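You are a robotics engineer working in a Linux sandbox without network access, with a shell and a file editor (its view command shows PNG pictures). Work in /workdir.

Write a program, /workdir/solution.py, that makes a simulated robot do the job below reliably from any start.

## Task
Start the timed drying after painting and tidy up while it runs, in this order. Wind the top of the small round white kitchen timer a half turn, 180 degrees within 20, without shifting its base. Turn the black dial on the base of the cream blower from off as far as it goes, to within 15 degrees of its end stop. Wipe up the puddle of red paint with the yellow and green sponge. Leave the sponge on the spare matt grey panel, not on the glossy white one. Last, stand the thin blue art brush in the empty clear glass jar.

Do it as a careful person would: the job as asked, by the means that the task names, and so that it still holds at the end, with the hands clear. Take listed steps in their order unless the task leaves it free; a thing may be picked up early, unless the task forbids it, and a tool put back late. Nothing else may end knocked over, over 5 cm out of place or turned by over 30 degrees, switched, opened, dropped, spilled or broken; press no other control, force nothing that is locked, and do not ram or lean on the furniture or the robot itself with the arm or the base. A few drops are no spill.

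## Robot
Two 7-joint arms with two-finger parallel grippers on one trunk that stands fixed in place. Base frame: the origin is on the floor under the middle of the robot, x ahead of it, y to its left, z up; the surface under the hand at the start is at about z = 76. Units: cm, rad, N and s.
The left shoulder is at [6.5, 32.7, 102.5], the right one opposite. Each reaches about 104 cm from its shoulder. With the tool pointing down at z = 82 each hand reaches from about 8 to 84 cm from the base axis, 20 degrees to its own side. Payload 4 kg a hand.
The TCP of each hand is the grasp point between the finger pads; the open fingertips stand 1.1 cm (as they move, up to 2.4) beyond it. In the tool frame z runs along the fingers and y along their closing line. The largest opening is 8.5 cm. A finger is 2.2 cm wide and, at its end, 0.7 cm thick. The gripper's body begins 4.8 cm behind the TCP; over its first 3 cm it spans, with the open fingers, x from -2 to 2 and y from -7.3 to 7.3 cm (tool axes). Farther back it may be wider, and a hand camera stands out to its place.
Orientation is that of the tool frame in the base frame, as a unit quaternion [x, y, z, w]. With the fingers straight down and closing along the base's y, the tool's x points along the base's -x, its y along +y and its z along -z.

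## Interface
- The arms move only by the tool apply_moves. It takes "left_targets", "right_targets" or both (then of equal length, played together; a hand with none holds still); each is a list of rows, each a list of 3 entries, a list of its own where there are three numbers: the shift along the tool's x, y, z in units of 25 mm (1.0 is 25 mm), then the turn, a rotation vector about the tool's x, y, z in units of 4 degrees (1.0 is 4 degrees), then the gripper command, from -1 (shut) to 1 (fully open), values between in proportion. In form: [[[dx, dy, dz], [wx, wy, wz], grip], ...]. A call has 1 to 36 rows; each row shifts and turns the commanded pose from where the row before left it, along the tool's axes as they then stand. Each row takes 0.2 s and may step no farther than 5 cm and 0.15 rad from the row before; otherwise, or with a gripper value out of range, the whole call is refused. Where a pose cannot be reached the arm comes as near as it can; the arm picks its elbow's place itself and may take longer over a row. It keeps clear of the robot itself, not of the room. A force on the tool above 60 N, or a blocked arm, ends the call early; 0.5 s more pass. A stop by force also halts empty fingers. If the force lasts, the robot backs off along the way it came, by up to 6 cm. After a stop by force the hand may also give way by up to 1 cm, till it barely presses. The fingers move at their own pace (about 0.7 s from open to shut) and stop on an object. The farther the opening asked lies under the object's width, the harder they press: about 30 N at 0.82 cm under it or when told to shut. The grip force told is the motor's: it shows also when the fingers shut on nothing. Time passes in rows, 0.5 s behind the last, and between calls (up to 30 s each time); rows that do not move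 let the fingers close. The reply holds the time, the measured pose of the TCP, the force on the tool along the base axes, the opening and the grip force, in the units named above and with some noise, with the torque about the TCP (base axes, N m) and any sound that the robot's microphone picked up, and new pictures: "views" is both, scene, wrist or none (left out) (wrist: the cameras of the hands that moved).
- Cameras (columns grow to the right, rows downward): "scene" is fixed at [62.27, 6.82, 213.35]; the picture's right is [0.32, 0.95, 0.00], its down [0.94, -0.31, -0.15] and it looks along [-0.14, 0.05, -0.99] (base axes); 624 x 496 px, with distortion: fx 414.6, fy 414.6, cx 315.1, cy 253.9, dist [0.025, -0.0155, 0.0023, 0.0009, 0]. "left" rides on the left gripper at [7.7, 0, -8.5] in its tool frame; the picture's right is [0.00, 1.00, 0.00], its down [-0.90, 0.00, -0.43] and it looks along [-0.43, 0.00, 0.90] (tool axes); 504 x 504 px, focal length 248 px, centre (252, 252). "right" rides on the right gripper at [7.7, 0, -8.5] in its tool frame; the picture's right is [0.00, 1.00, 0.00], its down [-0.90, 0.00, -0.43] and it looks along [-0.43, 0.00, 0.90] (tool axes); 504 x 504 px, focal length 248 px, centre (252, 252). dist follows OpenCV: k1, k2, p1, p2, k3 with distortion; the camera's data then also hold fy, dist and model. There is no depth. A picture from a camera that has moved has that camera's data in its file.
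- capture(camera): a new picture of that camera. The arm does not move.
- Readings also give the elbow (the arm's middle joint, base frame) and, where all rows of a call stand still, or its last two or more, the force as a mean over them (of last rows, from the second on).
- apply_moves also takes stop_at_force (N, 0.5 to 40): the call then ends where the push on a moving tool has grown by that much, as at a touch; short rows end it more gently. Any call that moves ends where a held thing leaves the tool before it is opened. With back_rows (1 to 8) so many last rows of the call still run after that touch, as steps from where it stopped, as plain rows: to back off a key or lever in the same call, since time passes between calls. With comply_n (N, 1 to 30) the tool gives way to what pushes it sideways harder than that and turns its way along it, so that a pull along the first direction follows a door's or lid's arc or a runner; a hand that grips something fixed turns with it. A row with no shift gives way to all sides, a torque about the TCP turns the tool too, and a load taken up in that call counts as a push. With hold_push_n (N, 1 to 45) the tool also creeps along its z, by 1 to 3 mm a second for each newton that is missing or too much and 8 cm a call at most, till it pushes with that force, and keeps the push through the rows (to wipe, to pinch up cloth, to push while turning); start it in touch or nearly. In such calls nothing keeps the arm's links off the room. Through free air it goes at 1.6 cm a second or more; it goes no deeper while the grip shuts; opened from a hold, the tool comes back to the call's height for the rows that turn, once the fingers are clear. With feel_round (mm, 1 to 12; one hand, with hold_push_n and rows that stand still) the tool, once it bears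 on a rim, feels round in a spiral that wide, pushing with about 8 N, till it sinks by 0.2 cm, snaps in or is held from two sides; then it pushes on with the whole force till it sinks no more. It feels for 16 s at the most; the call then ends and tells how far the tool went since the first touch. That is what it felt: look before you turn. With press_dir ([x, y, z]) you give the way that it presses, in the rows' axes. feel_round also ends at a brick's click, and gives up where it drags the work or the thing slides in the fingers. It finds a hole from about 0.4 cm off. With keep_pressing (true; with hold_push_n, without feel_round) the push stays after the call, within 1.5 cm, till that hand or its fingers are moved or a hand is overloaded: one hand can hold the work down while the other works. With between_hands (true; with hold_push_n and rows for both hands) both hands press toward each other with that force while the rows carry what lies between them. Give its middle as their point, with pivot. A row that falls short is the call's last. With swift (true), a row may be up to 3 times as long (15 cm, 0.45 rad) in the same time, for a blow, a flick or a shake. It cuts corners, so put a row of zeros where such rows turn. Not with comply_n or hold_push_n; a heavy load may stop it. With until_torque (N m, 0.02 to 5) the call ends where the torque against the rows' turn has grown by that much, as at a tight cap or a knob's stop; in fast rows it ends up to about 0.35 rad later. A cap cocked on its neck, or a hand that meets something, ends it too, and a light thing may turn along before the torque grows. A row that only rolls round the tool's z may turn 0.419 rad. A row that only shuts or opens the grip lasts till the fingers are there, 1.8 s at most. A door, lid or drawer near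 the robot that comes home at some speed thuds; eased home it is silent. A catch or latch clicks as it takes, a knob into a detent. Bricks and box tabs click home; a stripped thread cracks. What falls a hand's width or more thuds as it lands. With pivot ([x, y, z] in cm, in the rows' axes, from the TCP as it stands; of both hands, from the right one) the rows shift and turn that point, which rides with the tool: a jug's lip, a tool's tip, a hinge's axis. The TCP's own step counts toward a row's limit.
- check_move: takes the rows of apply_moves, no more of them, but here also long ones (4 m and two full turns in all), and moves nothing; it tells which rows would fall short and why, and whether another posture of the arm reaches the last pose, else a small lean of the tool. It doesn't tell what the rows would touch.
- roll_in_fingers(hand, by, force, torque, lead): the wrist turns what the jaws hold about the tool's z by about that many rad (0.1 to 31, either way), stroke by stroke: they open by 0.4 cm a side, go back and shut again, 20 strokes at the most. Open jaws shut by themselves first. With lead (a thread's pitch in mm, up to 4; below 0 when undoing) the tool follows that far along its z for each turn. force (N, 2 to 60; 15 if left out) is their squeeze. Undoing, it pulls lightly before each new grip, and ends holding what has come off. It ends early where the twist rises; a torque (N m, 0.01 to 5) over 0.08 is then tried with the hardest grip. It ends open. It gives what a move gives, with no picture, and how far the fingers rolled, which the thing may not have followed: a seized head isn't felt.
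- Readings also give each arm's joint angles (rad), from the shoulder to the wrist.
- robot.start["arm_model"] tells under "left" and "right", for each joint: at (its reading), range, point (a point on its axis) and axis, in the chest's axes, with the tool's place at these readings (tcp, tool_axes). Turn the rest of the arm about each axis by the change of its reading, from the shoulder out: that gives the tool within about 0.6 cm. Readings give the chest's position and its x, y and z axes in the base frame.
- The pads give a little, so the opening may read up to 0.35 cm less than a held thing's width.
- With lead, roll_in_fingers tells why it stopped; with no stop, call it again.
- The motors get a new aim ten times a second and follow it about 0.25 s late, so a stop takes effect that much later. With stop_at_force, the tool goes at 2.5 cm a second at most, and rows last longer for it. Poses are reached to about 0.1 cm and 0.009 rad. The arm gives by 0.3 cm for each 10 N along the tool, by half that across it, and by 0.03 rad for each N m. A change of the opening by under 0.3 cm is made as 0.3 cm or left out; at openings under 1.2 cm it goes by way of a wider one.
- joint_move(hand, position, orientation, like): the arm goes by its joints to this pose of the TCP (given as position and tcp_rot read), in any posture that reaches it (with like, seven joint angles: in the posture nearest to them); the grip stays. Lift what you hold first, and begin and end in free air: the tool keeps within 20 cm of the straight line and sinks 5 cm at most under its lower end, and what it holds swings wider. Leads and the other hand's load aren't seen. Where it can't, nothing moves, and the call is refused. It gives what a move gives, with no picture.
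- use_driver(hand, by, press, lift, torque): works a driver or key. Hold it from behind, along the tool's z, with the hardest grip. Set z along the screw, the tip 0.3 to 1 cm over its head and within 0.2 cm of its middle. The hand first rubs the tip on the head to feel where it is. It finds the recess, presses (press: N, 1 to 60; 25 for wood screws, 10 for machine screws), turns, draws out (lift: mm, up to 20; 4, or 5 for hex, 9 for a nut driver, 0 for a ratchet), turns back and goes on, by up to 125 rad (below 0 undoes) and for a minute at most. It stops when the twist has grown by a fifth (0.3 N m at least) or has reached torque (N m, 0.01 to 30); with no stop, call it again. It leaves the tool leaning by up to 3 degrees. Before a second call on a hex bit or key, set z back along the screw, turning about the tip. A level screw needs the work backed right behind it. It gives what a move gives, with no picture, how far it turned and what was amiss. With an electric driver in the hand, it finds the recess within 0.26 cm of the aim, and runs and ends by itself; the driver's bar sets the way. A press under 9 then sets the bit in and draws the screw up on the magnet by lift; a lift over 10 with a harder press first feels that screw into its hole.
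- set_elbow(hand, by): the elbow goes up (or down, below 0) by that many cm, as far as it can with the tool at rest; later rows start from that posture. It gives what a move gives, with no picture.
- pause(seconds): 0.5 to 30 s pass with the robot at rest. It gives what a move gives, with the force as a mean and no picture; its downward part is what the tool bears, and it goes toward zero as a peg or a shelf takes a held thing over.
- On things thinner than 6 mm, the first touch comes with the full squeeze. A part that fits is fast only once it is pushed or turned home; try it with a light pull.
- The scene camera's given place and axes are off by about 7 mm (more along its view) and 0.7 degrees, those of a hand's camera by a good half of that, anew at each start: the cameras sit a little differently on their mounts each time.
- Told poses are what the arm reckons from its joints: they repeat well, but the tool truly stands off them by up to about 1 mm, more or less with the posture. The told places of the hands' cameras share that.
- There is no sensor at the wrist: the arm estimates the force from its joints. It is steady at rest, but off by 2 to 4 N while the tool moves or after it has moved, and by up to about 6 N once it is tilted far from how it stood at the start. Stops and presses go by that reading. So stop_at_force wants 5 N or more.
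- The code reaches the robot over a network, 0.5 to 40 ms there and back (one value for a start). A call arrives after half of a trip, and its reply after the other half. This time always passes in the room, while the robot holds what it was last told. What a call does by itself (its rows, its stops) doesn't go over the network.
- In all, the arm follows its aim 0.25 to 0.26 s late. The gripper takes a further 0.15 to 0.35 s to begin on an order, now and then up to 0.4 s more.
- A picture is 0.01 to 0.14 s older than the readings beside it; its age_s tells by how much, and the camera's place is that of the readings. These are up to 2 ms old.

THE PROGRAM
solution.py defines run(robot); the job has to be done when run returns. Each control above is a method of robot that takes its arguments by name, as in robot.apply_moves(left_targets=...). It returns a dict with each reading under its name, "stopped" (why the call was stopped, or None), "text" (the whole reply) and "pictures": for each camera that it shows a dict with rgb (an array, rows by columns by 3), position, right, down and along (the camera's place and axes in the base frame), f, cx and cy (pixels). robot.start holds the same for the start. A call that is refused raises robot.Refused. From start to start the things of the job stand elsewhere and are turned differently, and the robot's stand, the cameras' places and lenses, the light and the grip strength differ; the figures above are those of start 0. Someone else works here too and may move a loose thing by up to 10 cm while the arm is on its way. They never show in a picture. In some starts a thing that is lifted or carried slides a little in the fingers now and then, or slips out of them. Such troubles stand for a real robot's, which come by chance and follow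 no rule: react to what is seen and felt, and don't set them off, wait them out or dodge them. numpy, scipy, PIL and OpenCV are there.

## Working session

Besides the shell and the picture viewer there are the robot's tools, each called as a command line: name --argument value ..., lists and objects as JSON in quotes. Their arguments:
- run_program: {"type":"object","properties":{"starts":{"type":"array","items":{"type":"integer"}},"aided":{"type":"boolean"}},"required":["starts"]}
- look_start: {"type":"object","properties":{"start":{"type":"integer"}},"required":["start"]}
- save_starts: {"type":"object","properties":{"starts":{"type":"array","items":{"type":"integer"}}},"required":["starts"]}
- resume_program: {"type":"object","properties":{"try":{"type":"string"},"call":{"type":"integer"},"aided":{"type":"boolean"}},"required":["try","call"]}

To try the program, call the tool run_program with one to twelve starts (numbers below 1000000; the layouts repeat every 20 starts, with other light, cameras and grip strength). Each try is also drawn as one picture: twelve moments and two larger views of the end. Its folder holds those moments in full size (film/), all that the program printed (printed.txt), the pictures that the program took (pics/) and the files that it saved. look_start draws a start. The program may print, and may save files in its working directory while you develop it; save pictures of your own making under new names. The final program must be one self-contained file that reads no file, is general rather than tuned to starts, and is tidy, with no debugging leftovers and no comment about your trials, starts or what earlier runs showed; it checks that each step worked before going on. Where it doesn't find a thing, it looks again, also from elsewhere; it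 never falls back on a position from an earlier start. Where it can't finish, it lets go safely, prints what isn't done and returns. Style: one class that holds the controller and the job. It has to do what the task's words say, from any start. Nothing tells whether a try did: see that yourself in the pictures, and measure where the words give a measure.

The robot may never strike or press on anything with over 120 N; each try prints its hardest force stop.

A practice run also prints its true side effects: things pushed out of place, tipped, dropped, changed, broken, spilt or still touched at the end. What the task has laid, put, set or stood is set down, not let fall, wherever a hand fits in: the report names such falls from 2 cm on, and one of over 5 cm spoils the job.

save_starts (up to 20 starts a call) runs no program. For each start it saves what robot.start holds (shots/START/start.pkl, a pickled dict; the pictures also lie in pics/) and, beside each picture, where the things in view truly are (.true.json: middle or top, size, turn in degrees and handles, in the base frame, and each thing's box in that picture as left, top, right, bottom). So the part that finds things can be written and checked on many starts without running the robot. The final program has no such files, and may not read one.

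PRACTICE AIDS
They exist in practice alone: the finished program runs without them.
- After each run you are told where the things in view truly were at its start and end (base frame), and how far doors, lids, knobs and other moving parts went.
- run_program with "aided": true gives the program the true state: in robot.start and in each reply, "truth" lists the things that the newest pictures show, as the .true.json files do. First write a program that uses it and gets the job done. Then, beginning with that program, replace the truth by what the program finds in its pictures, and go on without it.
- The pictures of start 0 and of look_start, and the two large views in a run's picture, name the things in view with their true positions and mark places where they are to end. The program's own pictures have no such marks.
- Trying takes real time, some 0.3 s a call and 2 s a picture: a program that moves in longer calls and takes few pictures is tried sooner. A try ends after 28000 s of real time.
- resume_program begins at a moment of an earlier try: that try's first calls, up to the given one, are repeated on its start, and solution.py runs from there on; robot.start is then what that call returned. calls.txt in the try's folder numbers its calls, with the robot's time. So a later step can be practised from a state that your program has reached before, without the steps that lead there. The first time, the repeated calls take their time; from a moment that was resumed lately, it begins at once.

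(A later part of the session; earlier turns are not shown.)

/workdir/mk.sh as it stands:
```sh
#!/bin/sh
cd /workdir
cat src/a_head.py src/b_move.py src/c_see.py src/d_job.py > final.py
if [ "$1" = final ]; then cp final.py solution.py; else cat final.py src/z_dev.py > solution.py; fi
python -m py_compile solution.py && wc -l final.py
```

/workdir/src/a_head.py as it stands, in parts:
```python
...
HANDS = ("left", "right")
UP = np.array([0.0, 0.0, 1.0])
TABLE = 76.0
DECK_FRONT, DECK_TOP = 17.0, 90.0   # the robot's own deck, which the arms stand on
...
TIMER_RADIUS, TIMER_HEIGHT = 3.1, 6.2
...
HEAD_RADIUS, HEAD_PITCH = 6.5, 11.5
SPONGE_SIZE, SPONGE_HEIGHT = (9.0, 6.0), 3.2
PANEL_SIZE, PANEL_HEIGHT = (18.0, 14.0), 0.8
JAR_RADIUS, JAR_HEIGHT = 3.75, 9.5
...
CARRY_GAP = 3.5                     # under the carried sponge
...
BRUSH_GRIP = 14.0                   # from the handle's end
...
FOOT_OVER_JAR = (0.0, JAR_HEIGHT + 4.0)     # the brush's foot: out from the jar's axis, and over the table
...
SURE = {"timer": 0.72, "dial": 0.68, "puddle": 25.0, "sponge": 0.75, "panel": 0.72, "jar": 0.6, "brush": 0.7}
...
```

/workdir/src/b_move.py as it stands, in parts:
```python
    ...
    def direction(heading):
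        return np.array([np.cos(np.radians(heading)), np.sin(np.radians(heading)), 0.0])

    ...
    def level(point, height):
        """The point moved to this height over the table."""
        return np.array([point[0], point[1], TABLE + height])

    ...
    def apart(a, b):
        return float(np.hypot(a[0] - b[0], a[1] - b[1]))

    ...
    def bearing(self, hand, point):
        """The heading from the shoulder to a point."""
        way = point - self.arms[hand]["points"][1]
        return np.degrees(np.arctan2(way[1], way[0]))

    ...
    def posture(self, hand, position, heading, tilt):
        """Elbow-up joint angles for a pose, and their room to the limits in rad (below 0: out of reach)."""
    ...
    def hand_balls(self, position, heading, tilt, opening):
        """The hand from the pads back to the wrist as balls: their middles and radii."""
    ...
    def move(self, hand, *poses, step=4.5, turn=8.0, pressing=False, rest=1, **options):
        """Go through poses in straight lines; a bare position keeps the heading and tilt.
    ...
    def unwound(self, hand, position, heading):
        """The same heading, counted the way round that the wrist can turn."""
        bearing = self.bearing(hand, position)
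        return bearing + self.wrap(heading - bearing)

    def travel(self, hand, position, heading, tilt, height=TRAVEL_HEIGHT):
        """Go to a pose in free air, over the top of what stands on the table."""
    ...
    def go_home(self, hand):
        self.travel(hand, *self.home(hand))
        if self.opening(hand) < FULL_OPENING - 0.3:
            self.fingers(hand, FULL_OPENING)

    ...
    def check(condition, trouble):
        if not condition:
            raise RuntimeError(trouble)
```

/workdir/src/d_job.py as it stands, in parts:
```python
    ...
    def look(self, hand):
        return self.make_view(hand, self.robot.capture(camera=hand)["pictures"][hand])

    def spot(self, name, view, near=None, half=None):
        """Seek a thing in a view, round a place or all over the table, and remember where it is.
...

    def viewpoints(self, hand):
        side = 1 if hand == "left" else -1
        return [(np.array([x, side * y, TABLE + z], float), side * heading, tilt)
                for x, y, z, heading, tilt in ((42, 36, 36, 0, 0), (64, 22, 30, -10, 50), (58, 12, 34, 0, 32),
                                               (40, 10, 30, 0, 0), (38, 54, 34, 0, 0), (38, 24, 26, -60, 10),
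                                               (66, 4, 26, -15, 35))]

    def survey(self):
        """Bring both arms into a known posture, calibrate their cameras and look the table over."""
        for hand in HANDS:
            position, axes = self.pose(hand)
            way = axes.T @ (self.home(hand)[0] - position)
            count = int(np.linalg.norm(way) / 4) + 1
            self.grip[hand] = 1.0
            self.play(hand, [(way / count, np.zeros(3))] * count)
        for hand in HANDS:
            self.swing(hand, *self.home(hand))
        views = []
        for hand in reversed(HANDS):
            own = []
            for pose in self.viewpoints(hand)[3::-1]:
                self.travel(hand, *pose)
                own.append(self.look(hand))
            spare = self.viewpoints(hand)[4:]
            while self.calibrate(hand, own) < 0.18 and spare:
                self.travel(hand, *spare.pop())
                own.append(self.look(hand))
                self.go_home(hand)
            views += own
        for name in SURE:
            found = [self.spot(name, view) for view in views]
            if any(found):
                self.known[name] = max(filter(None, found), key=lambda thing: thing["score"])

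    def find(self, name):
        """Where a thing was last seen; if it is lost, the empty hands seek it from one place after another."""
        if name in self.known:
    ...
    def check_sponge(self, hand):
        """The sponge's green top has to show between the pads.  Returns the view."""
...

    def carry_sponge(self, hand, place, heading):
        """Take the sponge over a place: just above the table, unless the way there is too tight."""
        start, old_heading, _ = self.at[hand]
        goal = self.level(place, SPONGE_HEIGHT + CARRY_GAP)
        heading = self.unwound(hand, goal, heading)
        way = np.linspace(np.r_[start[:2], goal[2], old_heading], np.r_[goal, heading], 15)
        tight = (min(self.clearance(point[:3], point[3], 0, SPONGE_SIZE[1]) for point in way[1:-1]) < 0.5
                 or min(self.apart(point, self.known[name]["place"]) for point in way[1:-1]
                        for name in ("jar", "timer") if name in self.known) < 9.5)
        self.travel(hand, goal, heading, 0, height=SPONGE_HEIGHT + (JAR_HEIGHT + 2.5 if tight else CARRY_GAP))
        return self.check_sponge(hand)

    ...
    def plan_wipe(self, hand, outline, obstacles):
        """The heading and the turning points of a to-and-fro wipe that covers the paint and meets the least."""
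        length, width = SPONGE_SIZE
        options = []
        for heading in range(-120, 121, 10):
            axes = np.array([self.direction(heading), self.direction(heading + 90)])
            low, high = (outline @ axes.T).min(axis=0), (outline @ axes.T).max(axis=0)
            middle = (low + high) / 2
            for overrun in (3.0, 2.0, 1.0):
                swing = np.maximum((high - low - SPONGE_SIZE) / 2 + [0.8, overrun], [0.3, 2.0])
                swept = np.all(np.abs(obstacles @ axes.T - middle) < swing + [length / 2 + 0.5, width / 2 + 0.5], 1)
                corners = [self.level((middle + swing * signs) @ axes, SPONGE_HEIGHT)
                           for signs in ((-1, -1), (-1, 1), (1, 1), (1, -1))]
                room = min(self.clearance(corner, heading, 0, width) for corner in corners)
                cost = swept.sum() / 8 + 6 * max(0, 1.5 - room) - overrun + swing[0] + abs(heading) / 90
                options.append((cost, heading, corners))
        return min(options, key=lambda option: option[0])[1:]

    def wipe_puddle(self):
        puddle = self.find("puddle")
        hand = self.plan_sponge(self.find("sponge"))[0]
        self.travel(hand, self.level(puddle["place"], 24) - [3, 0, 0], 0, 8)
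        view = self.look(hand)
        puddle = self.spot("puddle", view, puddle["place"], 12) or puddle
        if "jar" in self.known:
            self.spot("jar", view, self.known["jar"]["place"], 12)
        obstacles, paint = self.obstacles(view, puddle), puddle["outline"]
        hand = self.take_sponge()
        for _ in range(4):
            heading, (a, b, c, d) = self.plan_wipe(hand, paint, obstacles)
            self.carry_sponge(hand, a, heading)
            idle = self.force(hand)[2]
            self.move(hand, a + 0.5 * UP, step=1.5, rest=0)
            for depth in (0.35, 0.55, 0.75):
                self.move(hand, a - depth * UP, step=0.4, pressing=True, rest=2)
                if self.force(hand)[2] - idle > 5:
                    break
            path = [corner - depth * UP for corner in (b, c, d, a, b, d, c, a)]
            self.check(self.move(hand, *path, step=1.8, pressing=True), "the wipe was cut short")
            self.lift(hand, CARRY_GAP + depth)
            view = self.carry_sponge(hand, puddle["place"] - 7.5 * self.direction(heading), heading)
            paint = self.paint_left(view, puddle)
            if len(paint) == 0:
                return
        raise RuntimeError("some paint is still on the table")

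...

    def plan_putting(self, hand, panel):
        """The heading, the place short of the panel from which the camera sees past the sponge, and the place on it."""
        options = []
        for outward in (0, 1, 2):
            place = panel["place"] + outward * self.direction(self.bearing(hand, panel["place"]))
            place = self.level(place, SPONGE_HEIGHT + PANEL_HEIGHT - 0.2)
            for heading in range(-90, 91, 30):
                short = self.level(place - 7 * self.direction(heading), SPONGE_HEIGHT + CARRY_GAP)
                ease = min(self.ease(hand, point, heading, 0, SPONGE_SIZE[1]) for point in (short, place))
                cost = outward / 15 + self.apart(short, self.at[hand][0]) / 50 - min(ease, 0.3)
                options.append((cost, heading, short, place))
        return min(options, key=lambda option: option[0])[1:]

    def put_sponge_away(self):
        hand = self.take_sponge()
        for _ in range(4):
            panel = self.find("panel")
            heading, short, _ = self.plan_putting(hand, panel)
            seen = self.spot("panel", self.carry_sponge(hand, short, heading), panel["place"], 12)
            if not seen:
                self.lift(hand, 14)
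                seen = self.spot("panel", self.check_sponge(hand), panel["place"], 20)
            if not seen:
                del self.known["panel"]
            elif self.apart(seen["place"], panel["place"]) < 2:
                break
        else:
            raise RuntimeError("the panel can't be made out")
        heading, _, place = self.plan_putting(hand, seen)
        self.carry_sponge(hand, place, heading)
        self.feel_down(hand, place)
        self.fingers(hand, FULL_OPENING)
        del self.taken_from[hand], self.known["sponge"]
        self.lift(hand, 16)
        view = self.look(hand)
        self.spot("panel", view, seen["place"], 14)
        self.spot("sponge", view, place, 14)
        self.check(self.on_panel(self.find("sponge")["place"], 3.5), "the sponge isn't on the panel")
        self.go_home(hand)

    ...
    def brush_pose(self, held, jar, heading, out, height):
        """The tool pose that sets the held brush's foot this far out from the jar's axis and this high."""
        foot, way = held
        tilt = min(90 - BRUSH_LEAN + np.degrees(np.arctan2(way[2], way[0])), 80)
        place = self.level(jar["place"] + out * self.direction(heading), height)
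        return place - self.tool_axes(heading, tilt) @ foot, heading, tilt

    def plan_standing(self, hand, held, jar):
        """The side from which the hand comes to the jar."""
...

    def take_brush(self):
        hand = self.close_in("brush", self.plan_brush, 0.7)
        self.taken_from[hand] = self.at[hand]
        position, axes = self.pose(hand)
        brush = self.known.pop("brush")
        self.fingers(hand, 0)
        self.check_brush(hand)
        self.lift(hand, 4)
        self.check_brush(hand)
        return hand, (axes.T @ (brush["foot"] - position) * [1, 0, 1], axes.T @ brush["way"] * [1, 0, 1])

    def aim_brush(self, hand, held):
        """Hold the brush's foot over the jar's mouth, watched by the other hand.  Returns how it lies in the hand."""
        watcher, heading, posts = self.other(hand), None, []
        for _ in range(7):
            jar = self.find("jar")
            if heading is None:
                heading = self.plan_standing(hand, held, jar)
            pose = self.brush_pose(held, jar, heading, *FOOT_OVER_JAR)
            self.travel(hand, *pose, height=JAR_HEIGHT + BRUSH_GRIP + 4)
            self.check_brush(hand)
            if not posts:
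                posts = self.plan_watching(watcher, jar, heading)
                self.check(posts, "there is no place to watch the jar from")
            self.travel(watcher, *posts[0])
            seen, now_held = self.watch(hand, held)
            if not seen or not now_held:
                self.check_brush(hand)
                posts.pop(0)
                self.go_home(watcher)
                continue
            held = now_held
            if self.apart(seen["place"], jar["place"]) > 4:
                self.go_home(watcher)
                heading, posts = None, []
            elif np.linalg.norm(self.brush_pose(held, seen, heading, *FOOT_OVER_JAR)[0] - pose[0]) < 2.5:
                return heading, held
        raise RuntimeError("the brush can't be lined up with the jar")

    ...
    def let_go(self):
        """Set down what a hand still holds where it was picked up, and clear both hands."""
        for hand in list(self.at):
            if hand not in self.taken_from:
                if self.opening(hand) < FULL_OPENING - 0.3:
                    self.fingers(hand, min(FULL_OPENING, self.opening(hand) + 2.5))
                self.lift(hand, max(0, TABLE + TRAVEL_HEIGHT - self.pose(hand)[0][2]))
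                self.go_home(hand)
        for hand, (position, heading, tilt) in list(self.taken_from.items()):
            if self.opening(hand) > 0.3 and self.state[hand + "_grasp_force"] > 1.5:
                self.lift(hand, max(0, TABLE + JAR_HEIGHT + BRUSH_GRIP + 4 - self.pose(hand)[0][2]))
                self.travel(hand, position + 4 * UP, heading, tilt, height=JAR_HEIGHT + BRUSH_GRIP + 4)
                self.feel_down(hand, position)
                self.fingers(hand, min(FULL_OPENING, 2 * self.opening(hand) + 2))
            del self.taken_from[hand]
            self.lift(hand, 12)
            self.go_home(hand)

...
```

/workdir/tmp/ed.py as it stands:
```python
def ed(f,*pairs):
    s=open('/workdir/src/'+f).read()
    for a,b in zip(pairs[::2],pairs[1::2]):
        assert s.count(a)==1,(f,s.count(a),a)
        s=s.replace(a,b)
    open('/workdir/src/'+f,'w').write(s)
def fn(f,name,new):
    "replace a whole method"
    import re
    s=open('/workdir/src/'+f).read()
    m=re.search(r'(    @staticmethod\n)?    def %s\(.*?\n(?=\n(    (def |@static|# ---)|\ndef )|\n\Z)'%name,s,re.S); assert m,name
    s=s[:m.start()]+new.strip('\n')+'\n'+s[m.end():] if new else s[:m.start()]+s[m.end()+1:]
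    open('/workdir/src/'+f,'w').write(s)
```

View /workdir/tmp/m.png

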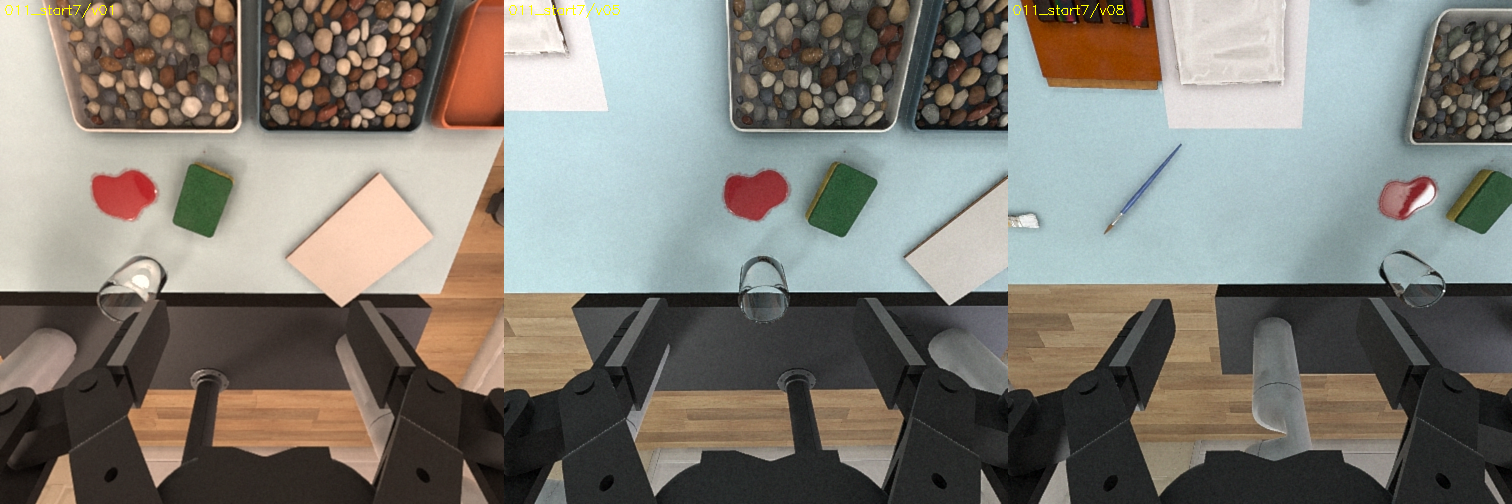

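```bash
cd /workdir && cat > tmp/e.py <<'E'
import sys; sys.path.insert(0,'tmp')
from ed import *
fn('d_job.py','viewpoints','''
    def viewpoints(self, hand):
        """Poses to look from; the first five cover the table between them, the near edge included."""
        side = 1 if hand == "left" else -1
        return [(np.array([x, side * y, TABLE + z], float), side * heading, tilt)
                for x, y, z, heading, tilt in ((42, 36, 36, 0, 0), (64, 22, 30, -10, 50), (58, 12, 34, 0, 32),
                                               (40, 10, 30, 0, 0), (25, 22, 32, -90, 0), (25, 46, 32, -90, 0),
                                               (38, 54, 34, 0, 0), (38, 24, 26, -60, 10), (66, 4, 26, -15, 35))]
''')
ed('d_job.py','self.viewpoints(hand)[3::-1]','self.viewpoints(hand)[4::-1]','spare = self.viewpoints(hand)[4:]','spare = self.viewpoints(hand)[5:]',
'''                self.known[name] = max(filter(None, found), key=lambda thing: thing["score"])
''','''                self.known[name] = max(filter(None, found), key=lambda thing: thing["score"])
        for name in SURE:
            self.seek(name)
''')
fn('d_job.py','find','''
    def seek(self, name):
        """If a thing's place isn't known, the empty hands look for it from one viewpoint after another."""
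        for poses in (slice(0, 1), slice(1, None)):
            for hand in HANDS:
                if name not in self.known and hand not in self.taken_from:
                    for pose in self.viewpoints(hand)[poses]:
                        self.travel(hand, *pose)
                        if self.spot(name, self.look(hand)):
                            break
                    self.go_home(hand)

    def find(self, name):
        self.seek(name)
        self.check(name in self.known, f"the {name} can't be found")
        return self.known[name]
''')
fn('d_job.py','carry_sponge','''
    def sponge_room(self, position, heading):
        """How far the hand and the sponge in it stay from whatever stands tall."""
        return min(self.clearance(position, heading, 0, SPONGE_SIZE[1]),
                   self.gap(position - 1.6 * UP + np.outer([-2.3, 2.3], self.direction(heading)), 3.7))

    def carry_sponge(self, hand, place, heading):
        """Take the sponge over a place: just above the table, unless the way there is too tight."""
        start, old_heading, _ = self.at[hand]
        goal = self.level(place, SPONGE_HEIGHT + CARRY_GAP)
        heading = self.unwound(hand, goal, heading)
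        way = np.linspace(np.r_[start[:2], goal[2], old_heading], np.r_[goal, heading], 15)
        rooms = [self.sponge_room(point[:3], point[3]) for point in way]
        if min(rooms) < min(rooms[0] - 0.2, rooms[-1] - 0.2, 1.2):
            high = SPONGE_HEIGHT + JAR_HEIGHT + 2
            self.move(hand, self.level(start, high), (self.level(goal, high), heading, 0), rest=0)
        self.travel(hand, goal, heading, 0, height=SPONGE_HEIGHT + CARRY_GAP)
        return self.check_sponge(hand)

    def plan_peering(self, hand, place):
        """A place short of the given one, and the heading, from which the camera sees it past the sponge."""
        start, old_heading, _ = self.at[hand]
        options = []
        for heading in range(-120, 121, 10):
            short = self.level(place - 7.5 * self.direction(heading), SPONGE_HEIGHT + CARRY_GAP)
            ease = min(self.posture(hand, short, heading, 0)[1] / 0.1, self.sponge_room(short, heading) / 2, 1)
            options.append((self.apart(short, start) / 20 + abs(heading - old_heading) / 400 - ease * 3, short, heading))
        return min(options, key=lambda option: option[0])[1:]
''')
fn('d_job.py','plan_putting','')
ed('d_job.py',
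'room = min(self.clearance(corner, heading, 0, width) for corner in corners)','room = min(self.sponge_room(corner, heading) for corner in corners)',
'''view = self.carry_sponge(hand, puddle["place"] - 7.5 * self.direction(heading), heading)''','''view = self.carry_sponge(hand, *self.plan_peering(hand, puddle["place"]))''',
'''            heading, short, _ = self.plan_putting(hand, panel)
            seen = self.spot("panel", self.carry_sponge(hand, short, heading), panel["place"], 12)
''','''            view = self.carry_sponge(hand, *self.plan_peering(hand, panel["place"]))
            seen = self.spot("panel", view, panel["place"], 12)
''',
'''        heading, _, place = self.plan_putting(hand, seen)
        self.carry_sponge(hand, place, heading)
''','''        heading, outward = self.at[hand][1], self.direction(self.bearing(hand, seen["place"]))
        places = [self.level(seen["place"] + shift * outward, SPONGE_HEIGHT + PANEL_HEIGHT - 0.2) for shift in range(3)]
        place = max(places, key=lambda each: min(self.posture(hand, each, heading, 0)[1], 0.08))
        self.carry_sponge(hand, place, heading)
''',
'np.degrees(np.arctan2(way[2], way[0])), 80)','np.degrees(np.arctan2(way[2], way[0])), 88)',
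'''            if heading is None:
                heading = self.plan_standing(hand, held, jar)
            pose = self.brush_pose(held, jar, heading, *FOOT_OVER_JAR)
            self.travel(hand, *pose, height=JAR_HEIGHT + BRUSH_GRIP + 4)
''','''            if heading is None:
                heading = self.plan_standing(hand, held, jar)
            pose = self.brush_pose(held, jar, heading, *FOOT_OVER_JAR)
            self.carry_brush(hand, *pose)
''',
'''    def take_brush(self):''','''    def carry_brush(self, hand, position, heading, tilt):
        """Go high over the table; a wide turn is made with the hand upright, which keeps the wrist off the trunk."""
        height = FOOT_OVER_JAR[1] + BRUSH_GRIP
        start, old_heading, _ = self.at[hand]
        if abs(self.unwound(hand, position, heading) - old_heading) > 45:
            self.travel(hand, self.level(start, max(height, start[2] - TABLE)), old_heading, 0)
            self.travel(hand, self.level(position, height), heading, 0)
        self.travel(hand, position, heading, tilt, height)

    def take_brush(self):''',
'''                self.travel(hand, position + 4 * UP, heading, tilt, height=JAR_HEIGHT + BRUSH_GRIP + 4)
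''','''                self.carry_brush(hand, position + 4 * UP, heading, tilt)
''')
fn('b_move.py','clearance','''
    def gap(self, middles, radii, but=None):
        """How far some balls stay from the jar, the timer, the blower's head and the robot's own deck."""
        gaps = [(middles[:, 0] - DECK_FRONT, middles[:, 2] - DECK_TOP)]
        for name, radius, height in (("jar", JAR_RADIUS, JAR_HEIGHT), ("timer", TIMER_RADIUS, TIMER_HEIGHT)):
            if name in self.known and name != but:
                beside = np.linalg.norm((middles - self.known[name]["place"])[:, :2], axis=1) - radius
                gaps.append((beside, middles[:, 2] - TABLE - height))
        if self.blower_head:
            face, axis = self.blower_head
            depth = (middles - face) @ axis
            gaps.append((np.linalg.norm(middles - face - depth[:, None] * axis, axis=1) - HEAD_RADIUS, -depth))
        return min((np.hypot(beside.clip(0), above.clip(0)) - radii).min() for beside, above in gaps)

    def clearance(self, position, heading, tilt, opening, but=None):
        return self.gap(*self.hand_balls(position, heading, tilt, opening), but)
''')
E
python tmp/e.py; ./mk.sh; grep -n "def carry_brush" -A12 src/d_job.py | head -3
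```

```text
1073 final.py
435:    def carry_brush(self, hand, position, heading, tilt):
436-        """Go high over the table; a wide turn is made with the hand upright, which keeps the wrist off the trunk."""
437-        height = FOOT_OVER_JAR[1] + BRUSH_GRIP
```

run_program --starts '[4,7,8,9,10,11]' --aided true

```text
start 4: the program ran to its end; ended at 354 s after 214 calls; force stops 0; side effects: none; picture: runs/012_start4/film.png
truly, at the start (base frame, cm): dial middle [69.1, -12.0, 80.8], turned to 0.0 degrees (shut 0.0, open 355.0); blower dial middle [91.8, 0.9, 81.3], turned to -0.0 degrees (shut 0.0, open 100.0); sponge middle [36.5, -15.5, 77.6]; bare panel top [36.2, -37.8, 76.8], turned 169.0 degrees; art brush middle [29.1, 43.1, 76.5], turned 165.0 degrees; rinsing jar middle [38.1, 13.7, 80.7], turned 90.0 degrees; large long pebble middle [49.5, -15.8, 76.8], turned -49.0 degrees; large long pebble middle [49.2, -13.1, 76.8], turned 97.0 degrees; round pebble middle [50.6, -14.9, 76.7], turned -37.0 degrees; small veined angular pebble middle [49.8, -21.4, 76.8], turned 37.0 degrees; large angular pebble middle [50.7, -11.7, 77.0], turned 99.0 degrees; large speckled angular pebble middle [50.0, -23.4, 77.0], turned 53.0 degrees; angular pebble middle [52.3, -15.7, 76.8], turned 97.0 degrees; large veined round pebble middle [52.3, -13.6, 76.9], turned 54.0 degrees; speckled round pebble middle [49.7, -9.6, 76.8], turned -159.0 degrees; small angular pebble middle [51.2, -21.5, 76.7], turned -151.0 degrees
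truly, at the end (base frame, cm): dial middle [69.1, -12.0, 80.8], turned to 166.4 degrees (shut 0.0, open 355.0); blower dial middle [91.7, 1.0, 81.3], turned to 100.0 degrees (shut 0.0, open 100.0); sponge middle [36.3, -37.4, 78.4]; art brush middle [37.4, 16.5, 85.9], turned 109.0 degrees; rinsing jar middle [38.1, 13.7, 80.7], turned 90.0 degrees; veined round pebble middle [49.1, 1.0, 76.7], turned 66.0 degrees; chipped pebble middle [50.6, 1.0, 76.8], turned 111.0 degrees; round pebble middle [50.0, -0.6, 76.9], turned -29.0 degrees; speckled round pebble middle [50.0, -2.3, 76.7], turned -142.0 degrees; large angular pebble middle [52.9, 0.9, 77.1], turned -136.0 degrees; veined angular pebble middle [51.9, -1.4, 76.7], turned 40.0 degrees; speckled round pebble middle [51.5, -4.4, 77.0], turned -163.0 degrees; angular pebble middle [53.7, -1.5, 76.9], turned -60.0 degrees; round pebble middle [52.9, -3.0, 76.7], turned 158.0 degrees; angular pebble middle [54.7, 0.0, 76.8], turned 112.0 degrees; round pebble middle [49.5, -7.4, 77.0], turned 125.0 degrees
truly, parts that move: dial turns from 0 (shut) to 355 (open) degrees: 0 at the start, 0 to 192.2 on the way, 166.4 at the end; blower dial turns from 0 (shut) to 100 (open) degrees: -0 at the start, -0 to 100 on the way, 100 at the end; blower fan turns from 0 (shut) to 360 (open) degrees: -0 at the start, -0 to 219671 on the way, 219671 at the end
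stand_brush: the left arm was stopped: stopped in row 9 (left hand): the held thing left the tool; the commanded pose is now the measured one
stand_brush: the brush isn't in the fingers
stand_brush: it found no way there; nothing moved
All done.

start 7: the program ran to its end; ended at 266 s after 156 calls; force stops 0; side effects: none; picture: runs/012_start7/film.png
truly, at the start (base frame, cm): dial middle [68.7, 21.9, 80.8], turned to 0.0 degrees (shut 0.0, open 355.0); blower dial middle [91.8, 10.9, 81.3], turned to -0.0 degrees (shut 0.0, open 100.0); sponge middle [38.6, -2.5, 77.6]; bare panel top [30.6, -27.5, 76.8], turned -134.0 degrees; art brush middle [40.2, 57.0, 76.5], turned 133.0 degrees; rinsing jar middle [25.5, 8.7, 80.7], turned 67.0 degrees; large long pebble middle [49.2, -3.1, 76.8], turned 97.0 degrees; large long pebble middle [49.5, -5.8, 76.8], turned -49.0 degrees; speckled round pebble middle [49.7, 0.4, 76.8], turned -159.0 degrees; large angular pebble middle [50.8, -1.7, 77.0], turned 99.0 degrees; round pebble middle [50.6, -4.9, 76.7], turned -37.0 degrees; round pebble middle [49.5, 2.6, 77.0], turned 125.0 degrees; large veined round pebble middle [52.3, -3.6, 76.9], turned 54.0 degrees; angular pebble middle [52.3, -5.7, 76.8], turned 97.0 degrees; large speckled angular pebble middle [50.0, -13.4, 77.0], turned 53.0 degrees; round pebble middle [51.8, 0.3, 76.8], turned -108.0 degrees
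truly, at the end (base frame, cm): dial middle [68.9, 21.8, 80.8], turned to 172.8 degrees (shut 0.0, open 355.0); blower dial middle [91.4, 10.8, 81.3], turned to 100.0 degrees (shut 0.0, open 100.0); sponge middle [31.0, -26.9, 78.4]; bare panel top [30.6, -27.5, 76.8], turned -134.0 degrees; art brush middle [23.3, 6.8, 85.8], turned -138.0 degrees; rinsing jar middle [25.5, 8.7, 80.7], turned 67.0 degrees; veined round pebble middle [49.1, 11.0, 76.7], turned 66.0 degrees; round pebble middle [50.0, 9.4, 76.9], turned -29.0 degrees; chipped pebble middle [50.6, 11.0, 76.8], turned 111.0 degrees; speckled round pebble middle [50.0, 7.7, 76.7], turned -142.0 degrees; small veined round pebble middle [49.9, 6.3, 76.7], turned -80.0 degrees; speckled round pebble middle [50.0, 4.5, 76.7], turned 147.0 degrees; veined angular pebble middle [51.9, 8.6, 76.7], turned 40.0 degrees; speckled long pebble middle [51.2, 7.1, 76.6], turned 34.0 degrees; round pebble middle [49.5, 2.6, 77.0], turned 125.0 degrees; large angular pebble middle [52.9, 10.9, 77.1], turned -136.0 degrees
truly, parts that move: dial turns from 0 (shut) to 355 (open) degrees: 0 at the start, 0 to 189.5 on the way, 172.8 at the end; blower dial turns from 0 (shut) to 100 (open) degrees: -0 at the start, -0 to 100 on the way, 100 at the end; blower fan turns from 0 (shut) to 360 (open) degrees: -0 at the start, -0 to 236597 on the way, 236597 at the end
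All done.

start 8: the program ran to its end; ended at 241 s after 141 calls; force stops 0; side effects: none; picture: runs/012_start8/film.png
truly, at the start (base frame, cm): dial middle [57.5, 15.0, 80.8], turned to 0.0 degrees (shut 0.0, open 355.0); blower dial middle [91.8, 0.9, 81.3], turned to -0.0 degrees (shut 0.0, open 100.0); sponge middle [38.8, -12.1, 77.6]; bare panel top [34.8, -39.3, 76.8], turned -16.0 degrees; art brush middle [41.2, 31.9, 76.5], turned -102.0 degrees; rinsing jar middle [43.0, 15.0, 80.7], turned -172.0 degrees; kitchen timer middle [57.5, 15.0, 77.7], turned 131.0 degrees; large long pebble middle [49.2, -13.1, 76.8], turned 97.0 degrees; speckled round pebble middle [49.7, -9.6, 76.8], turned -159.0 degrees; large long pebble middle [49.5, -15.8, 76.8], turned -49.0 degrees; round pebble middle [49.5, -7.4, 77.0], turned 125.0 degrees; large angular pebble middle [50.8, -11.7, 77.0], turned 99.0 degrees; round pebble middle [50.6, -14.9, 76.7], turned -37.0 degrees; speckled round pebble middle [50.0, -5.5, 76.7], turned 147.0 degrees; round pebble middle [51.8, -9.7, 76.8], turned -108.0 degrees; long pebble middle [51.3, -8.2, 76.7], turned -131.0 degrees
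truly, at the end (base frame, cm): dial middle [57.5, 15.1, 80.8], turned to 174.5 degrees (shut 0.0, open 355.0); blower dial middle [91.7, 0.9, 81.3], turned to 100.0 degrees (shut 0.0, open 100.0); sponge middle [34.9, -38.4, 78.4]; bare panel top [34.8, -39.3, 76.8], turned -16.0 degrees; art brush middle [42.4, 12.2, 85.9], turned -105.0 degrees; rinsing jar middle [43.0, 15.0, 80.7], turned -172.0 degrees; kitchen timer middle [57.5, 15.1, 77.7], turned 128.0 degrees; veined round pebble middle [49.1, 1.0, 76.7], turned 66.0 degrees; paper sheet middle [65.0, 30.0, 76.0], its own corners [[50.2, 40.5, 76.0], [50.2, 19.5, 76.1], [79.8, 19.5, 76.1], [79.9, 40.5, 76.0]], 100% lying open; chipped pebble middle [50.6, 1.0, 76.8], turned 111.0 degrees; glued panel middle [65.7, 30.7, 76.4], turned -88.0 degrees; large angular pebble middle [52.9, 0.9, 77.1], turned -136.0 degrees; long pebble middle [55.2, 2.0, 76.7], turned 14.0 degrees; round pebble middle [50.0, -0.6, 76.9], turned -29.0 degrees; angular pebble middle [54.7, 0.0, 76.8], turned 112.0 degrees; speckled chipped pebble middle [56.3, 0.7, 76.8], turned 171.0 degrees
truly, parts that move: dial turns from 0 (shut) to 355 (open) degrees: 0 at the start, 0 to 189 on the way, 174.5 at the end; blower dial turns from 0 (shut) to 100 (open) degrees: -0 at the start, -0 to 100 on the way, 100 at the end; blower fan turns from 0 (shut) to 360 (open) degrees: -0 at the start, -0 to 214835 on the way, 214835 at the end
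All done.

start 9: the program ran to its end; ended at 249 s after 143 calls; force stops 0; side effects: none; picture: runs/012_start9/film.png
truly, at the start (base frame, cm): dial middle [70.0, -7.0, 80.8], turned to 0.0 degrees (shut 0.0, open 355.0); blower dial middle [91.8, 10.9, 81.3], turned to -0.0 degrees (shut 0.0, open 100.0); sponge middle [26.4, -0.3, 77.6]; bare panel top [36.7, -33.2, 76.8], turned -170.0 degrees; art brush middle [41.5, 59.0, 76.5], turned 144.0 degrees; rinsing jar middle [39.2, 22.0, 80.7], turned -42.0 degrees; measuring jug middle [73.0, -63.0, 98.2], turned -30.0 degrees; veined round pebble middle [49.1, 11.0, 76.7], turned 66.0 degrees; chipped pebble middle [50.6, 11.0, 76.8], turned 111.0 degrees; round pebble middle [50.0, 9.4, 76.9], turned -29.0 degrees; large angular pebble middle [52.9, 10.9, 77.1], turned -136.0 degrees; sorting dish middle [55.0, -38.5, 77.4], turned -90.0 degrees; speckled round pebble middle [50.0, 7.7, 76.7], turned -142.0 degrees; veined angular pebble middle [51.9, 8.6, 76.7], turned 40.0 degrees; long pebble middle [55.2, 12.0, 76.7], turned 14.0 degrees; small veined round pebble middle [49.9, 6.3, 76.7], turned -80.0 degrees
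truly, at the end (base frame, cm): dial middle [70.0, -6.8, 80.8], turned to 175.8 degrees (shut 0.0, open 355.0); blower dial middle [91.7, 11.2, 81.3], turned to 100.0 degrees (shut 0.0, open 100.0); sponge middle [36.5, -32.3, 78.4]; bare panel top [36.7, -33.2, 76.8], turned -170.0 degrees; art brush middle [38.6, 19.1, 85.9], turned -105.0 degrees; rinsing jar middle [39.2, 22.0, 80.7], turned -42.0 degrees; veined round pebble middle [49.1, 11.0, 76.7], turned 66.0 degrees; chipped pebble middle [50.6, 11.0, 76.8], turned 111.0 degrees; large angular pebble middle [52.9, 10.9, 77.1], turned -136.0 degrees; round pebble middle [50.0, 9.4, 76.9], turned -29.0 degrees; veined angular pebble middle [51.9, 8.6, 76.7], turned 40.0 degrees; speckled round pebble middle [50.0, 7.7, 76.7], turned -142.0 degrees; angular pebble middle [54.7, 10.0, 76.8], turned 112.0 degrees; speckled chipped pebble middle [56.3, 10.7, 76.8], turned 171.0 degrees; angular pebble middle [53.7, 8.5, 76.9], turned -60.0 degrees; speckled long pebble middle [51.2, 7.1, 76.6], turned 34.0 degrees
truly, parts that move: dial turns from 0 (shut) to 355 (open) degrees: 0 at the start, 0 to 190.8 on the way, 175.8 at the end; blower dial turns from 0 (shut) to 100 (open) degrees: -0 at the start, -0 to 100 on the way, 100 at the end; blower fan turns from 0 (shut) to 360 (open) degrees: -0 at the start, -0 to 227471 on the way, 227471 at the end
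All done.

start 10: the program ran to its end; ended at 243 s after 143 calls; force stops 0; side effects: none; picture: runs/012_start10/film.png
truly, at the start (base frame, cm): dial middle [57.0, 10.3, 80.8], turned to 0.0 degrees (shut 0.0, open 355.0); blower dial middle [96.8, 0.9, 81.3], turned to -0.0 degrees (shut 0.0, open 100.0); sponge middle [45.5, -23.9, 77.6]; bare panel top [33.9, -46.1, 76.8], turned 98.0 degrees; art brush middle [35.3, 19.5, 76.5], turned -147.0 degrees; rinsing jar middle [42.1, 38.4, 80.7], turned -149.0 degrees; large long pebble middle [54.2, -13.1, 76.8], turned 97.0 degrees; large long pebble middle [54.5, -15.8, 76.8], turned -49.0 degrees; speckled round pebble middle [54.7, -9.6, 76.8], turned -159.0 degrees; kitchen timer middle [57.0, 10.3, 77.7], turned 159.0 degrees; round pebble middle [54.5, -7.4, 77.0], turned 125.0 degrees; large angular pebble middle [55.8, -11.7, 77.0], turned 99.0 degrees; round pebble middle [55.6, -14.9, 76.7], turned -37.0 degrees; round pebble middle [56.8, -9.7, 76.8], turned -108.0 degrees; large veined round pebble middle [57.3, -13.6, 76.9], turned 54.0 degrees; large speckled angular pebble middle [55.1, -23.4, 77.0], turned 53.0 degrees
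truly, at the end (base frame, cm): dial middle [57.2, 10.3, 80.8], turned to 171.3 degrees (shut 0.0, open 355.0); blower dial middle [96.6, 1.0, 81.3], turned to 100.0 degrees (shut 0.0, open 100.0); sponge middle [34.0, -45.5, 78.4]; bare panel top [33.9, -46.1, 76.8], turned 98.0 degrees; art brush middle [43.0, 35.6, 85.9], turned -72.0 degrees; rinsing jar middle [42.1, 38.4, 80.7], turned -149.0 degrees; glue brush middle [40.0, 75.1, 76.4], turned -90.0 degrees; painted board middle [70.5, 48.6, 76.4], turned -91.0 degrees; red-tipped slat middle [72.7, 41.8, 77.2], turned -92.0 degrees; blue-dabbed slat middle [73.1, 44.5, 77.2], turned -91.0 degrees; red-streaked slat middle [73.2, 47.8, 77.2], turned -92.0 degrees; pink-and-green slat middle [73.2, 51.2, 77.2], turned -90.0 degrees; red-blotched slat middle [73.2, 54.1, 77.2], turned -88.0 degrees; paper sheet middle [70.0, 30.0, 76.0], its own corners [[55.2, 40.5, 76.0], [55.2, 19.5, 76.1], [84.8, 19.5, 76.1], [84.9, 40.5, 76.0]], 100% lying open; glued panel middle [70.7, 30.7, 76.4], turned -88.0 degrees; paint brush middle [53.5, 79.9, 76.4], turned 88.0 degrees
truly, parts that move: dial turns from 0 (shut) to 355 (open) degrees: 0 at the start, 0 to 186.9 on the way, 171.3 at the end; blower dial turns from 0 (shut) to 100 (open) degrees: -0 at the start, -0 to 100 on the way, 100 at the end; blower fan turns from 0 (shut) to 360 (open) degrees: -0 at the start, -0 to 212573 on the way, 212573 at the end
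All done.

start 11: the program ran to its end; ended at 260 s after 156 calls; force stops 0; side effects: none; picture: runs/012_start11/film.png
truly, at the start (base frame, cm): dial middle [60.2, 23.2, 80.8], turned to 0.0 degrees (shut 0.0, open 355.0); blower dial middle [91.8, 10.9, 81.3], turned to -0.0 degrees (shut 0.0, open 100.0); sponge middle [31.9, -5.6, 77.6]; bare panel top [31.4, -34.4, 76.8], turned -166.0 degrees; art brush middle [42.5, 62.0, 76.5], turned 142.0 degrees; rinsing jar middle [24.0, 35.6, 80.7], turned 175.0 degrees; large long pebble middle [49.2, -3.1, 76.8], turned 97.0 degrees; large long pebble middle [49.5, -5.8, 76.8], turned -49.0 degrees; speckled round pebble middle [49.7, 0.4, 76.8], turned -159.0 degrees; large angular pebble middle [50.8, -1.7, 77.0], turned 99.0 degrees; round pebble middle [49.5, 2.6, 77.0], turned 125.0 degrees; round pebble middle [50.6, -4.9, 76.7], turned -37.0 degrees; large veined round pebble middle [52.3, -3.6, 76.9], turned 54.0 degrees; round pebble middle [51.8, 0.3, 76.8], turned -108.0 degrees; speckled round pebble middle [50.0, 4.5, 76.7], turned 147.0 degrees; long pebble middle [51.3, 1.7, 76.7], turned -131.0 degrees
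truly, at the end (base frame, cm): dial middle [60.1, 23.2, 80.8], turned to 177.2 degrees (shut 0.0, open 355.0); blower dial middle [91.7, 10.8, 81.3], turned to 100.0 degrees (shut 0.0, open 100.0); sponge middle [32.0, -33.5, 78.4]; bare panel top [31.4, -34.4, 76.8], turned -166.0 degrees; art brush middle [23.9, 32.7, 85.9], turned -87.0 degrees; rinsing jar middle [24.0, 35.6, 80.7], turned 175.0 degrees; round pebble middle [50.0, 9.4, 76.9], turned -29.0 degrees; large angular pebble middle [52.9, 10.9, 77.1], turned -136.0 degrees; speckled round pebble middle [50.0, 7.7, 76.7], turned -142.0 degrees; veined angular pebble middle [51.9, 8.6, 76.7], turned 40.0 degrees; angular pebble middle [53.7, 8.5, 76.9], turned -60.0 degrees; kitchen timer middle [60.1, 23.2, 77.7], turned 58.0 degrees; speckled round pebble middle [51.5, 5.6, 77.0], turned -163.0 degrees; round pebble middle [52.9, 7.0, 76.7], turned 158.0 degrees; speckled chipped pebble middle [56.3, 10.7, 76.8], turned 171.0 degrees; round pebble middle [49.5, 2.6, 77.0], turned 125.0 degrees
truly, parts that move: dial turns from 0 (shut) to 355 (open) degrees: 0 at the start, 0 to 193.5 on the way, 177.2 at the end; blower dial turns from 0 (shut) to 100 (open) degrees: -0 at the start, -0 to 100 on the way, 100 at the end; blower fan turns from 0 (shut) to 360 (open) degrees: -0 at the start, -0 to 240731 on the way, 240731 at the end
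All done.
```

```bash
cd /workdir; ls; ls runs | tail -20; cat mk.sh; wc -l src/*.py final.py solution.py
```

```text
__pycache__
dev
final.py
mk.sh
pics
runs
shots
solution.py
src
start0
tmp
008_start2
009_start1
010_start0
010_start1
010_start2
010_start3
010_start4
010_start5
011_start0
011_start2
011_start3
011_start4
011_start6
011_start7
012_start10
012_start11
012_start4
012_start7
012_start8
012_start9
#!/bin/sh
cd /workdir
cat src/a_head.py src/b_move.py src/c_see.py src/d_job.py > final.py
if [ "$1" = final ]; then cp final.py solution.py; else cat final.py src/z_dev.py > solution.py; fi
python -m py_compile solution.py && wc -l final.py
    42 src/a_head.py
   231 src/b_move.py
   225 src/c_see.py
   575 src/d_job.py
    49 src/z_dev.py
  1073 final.py
  1122 solution.py
  3317 total
```

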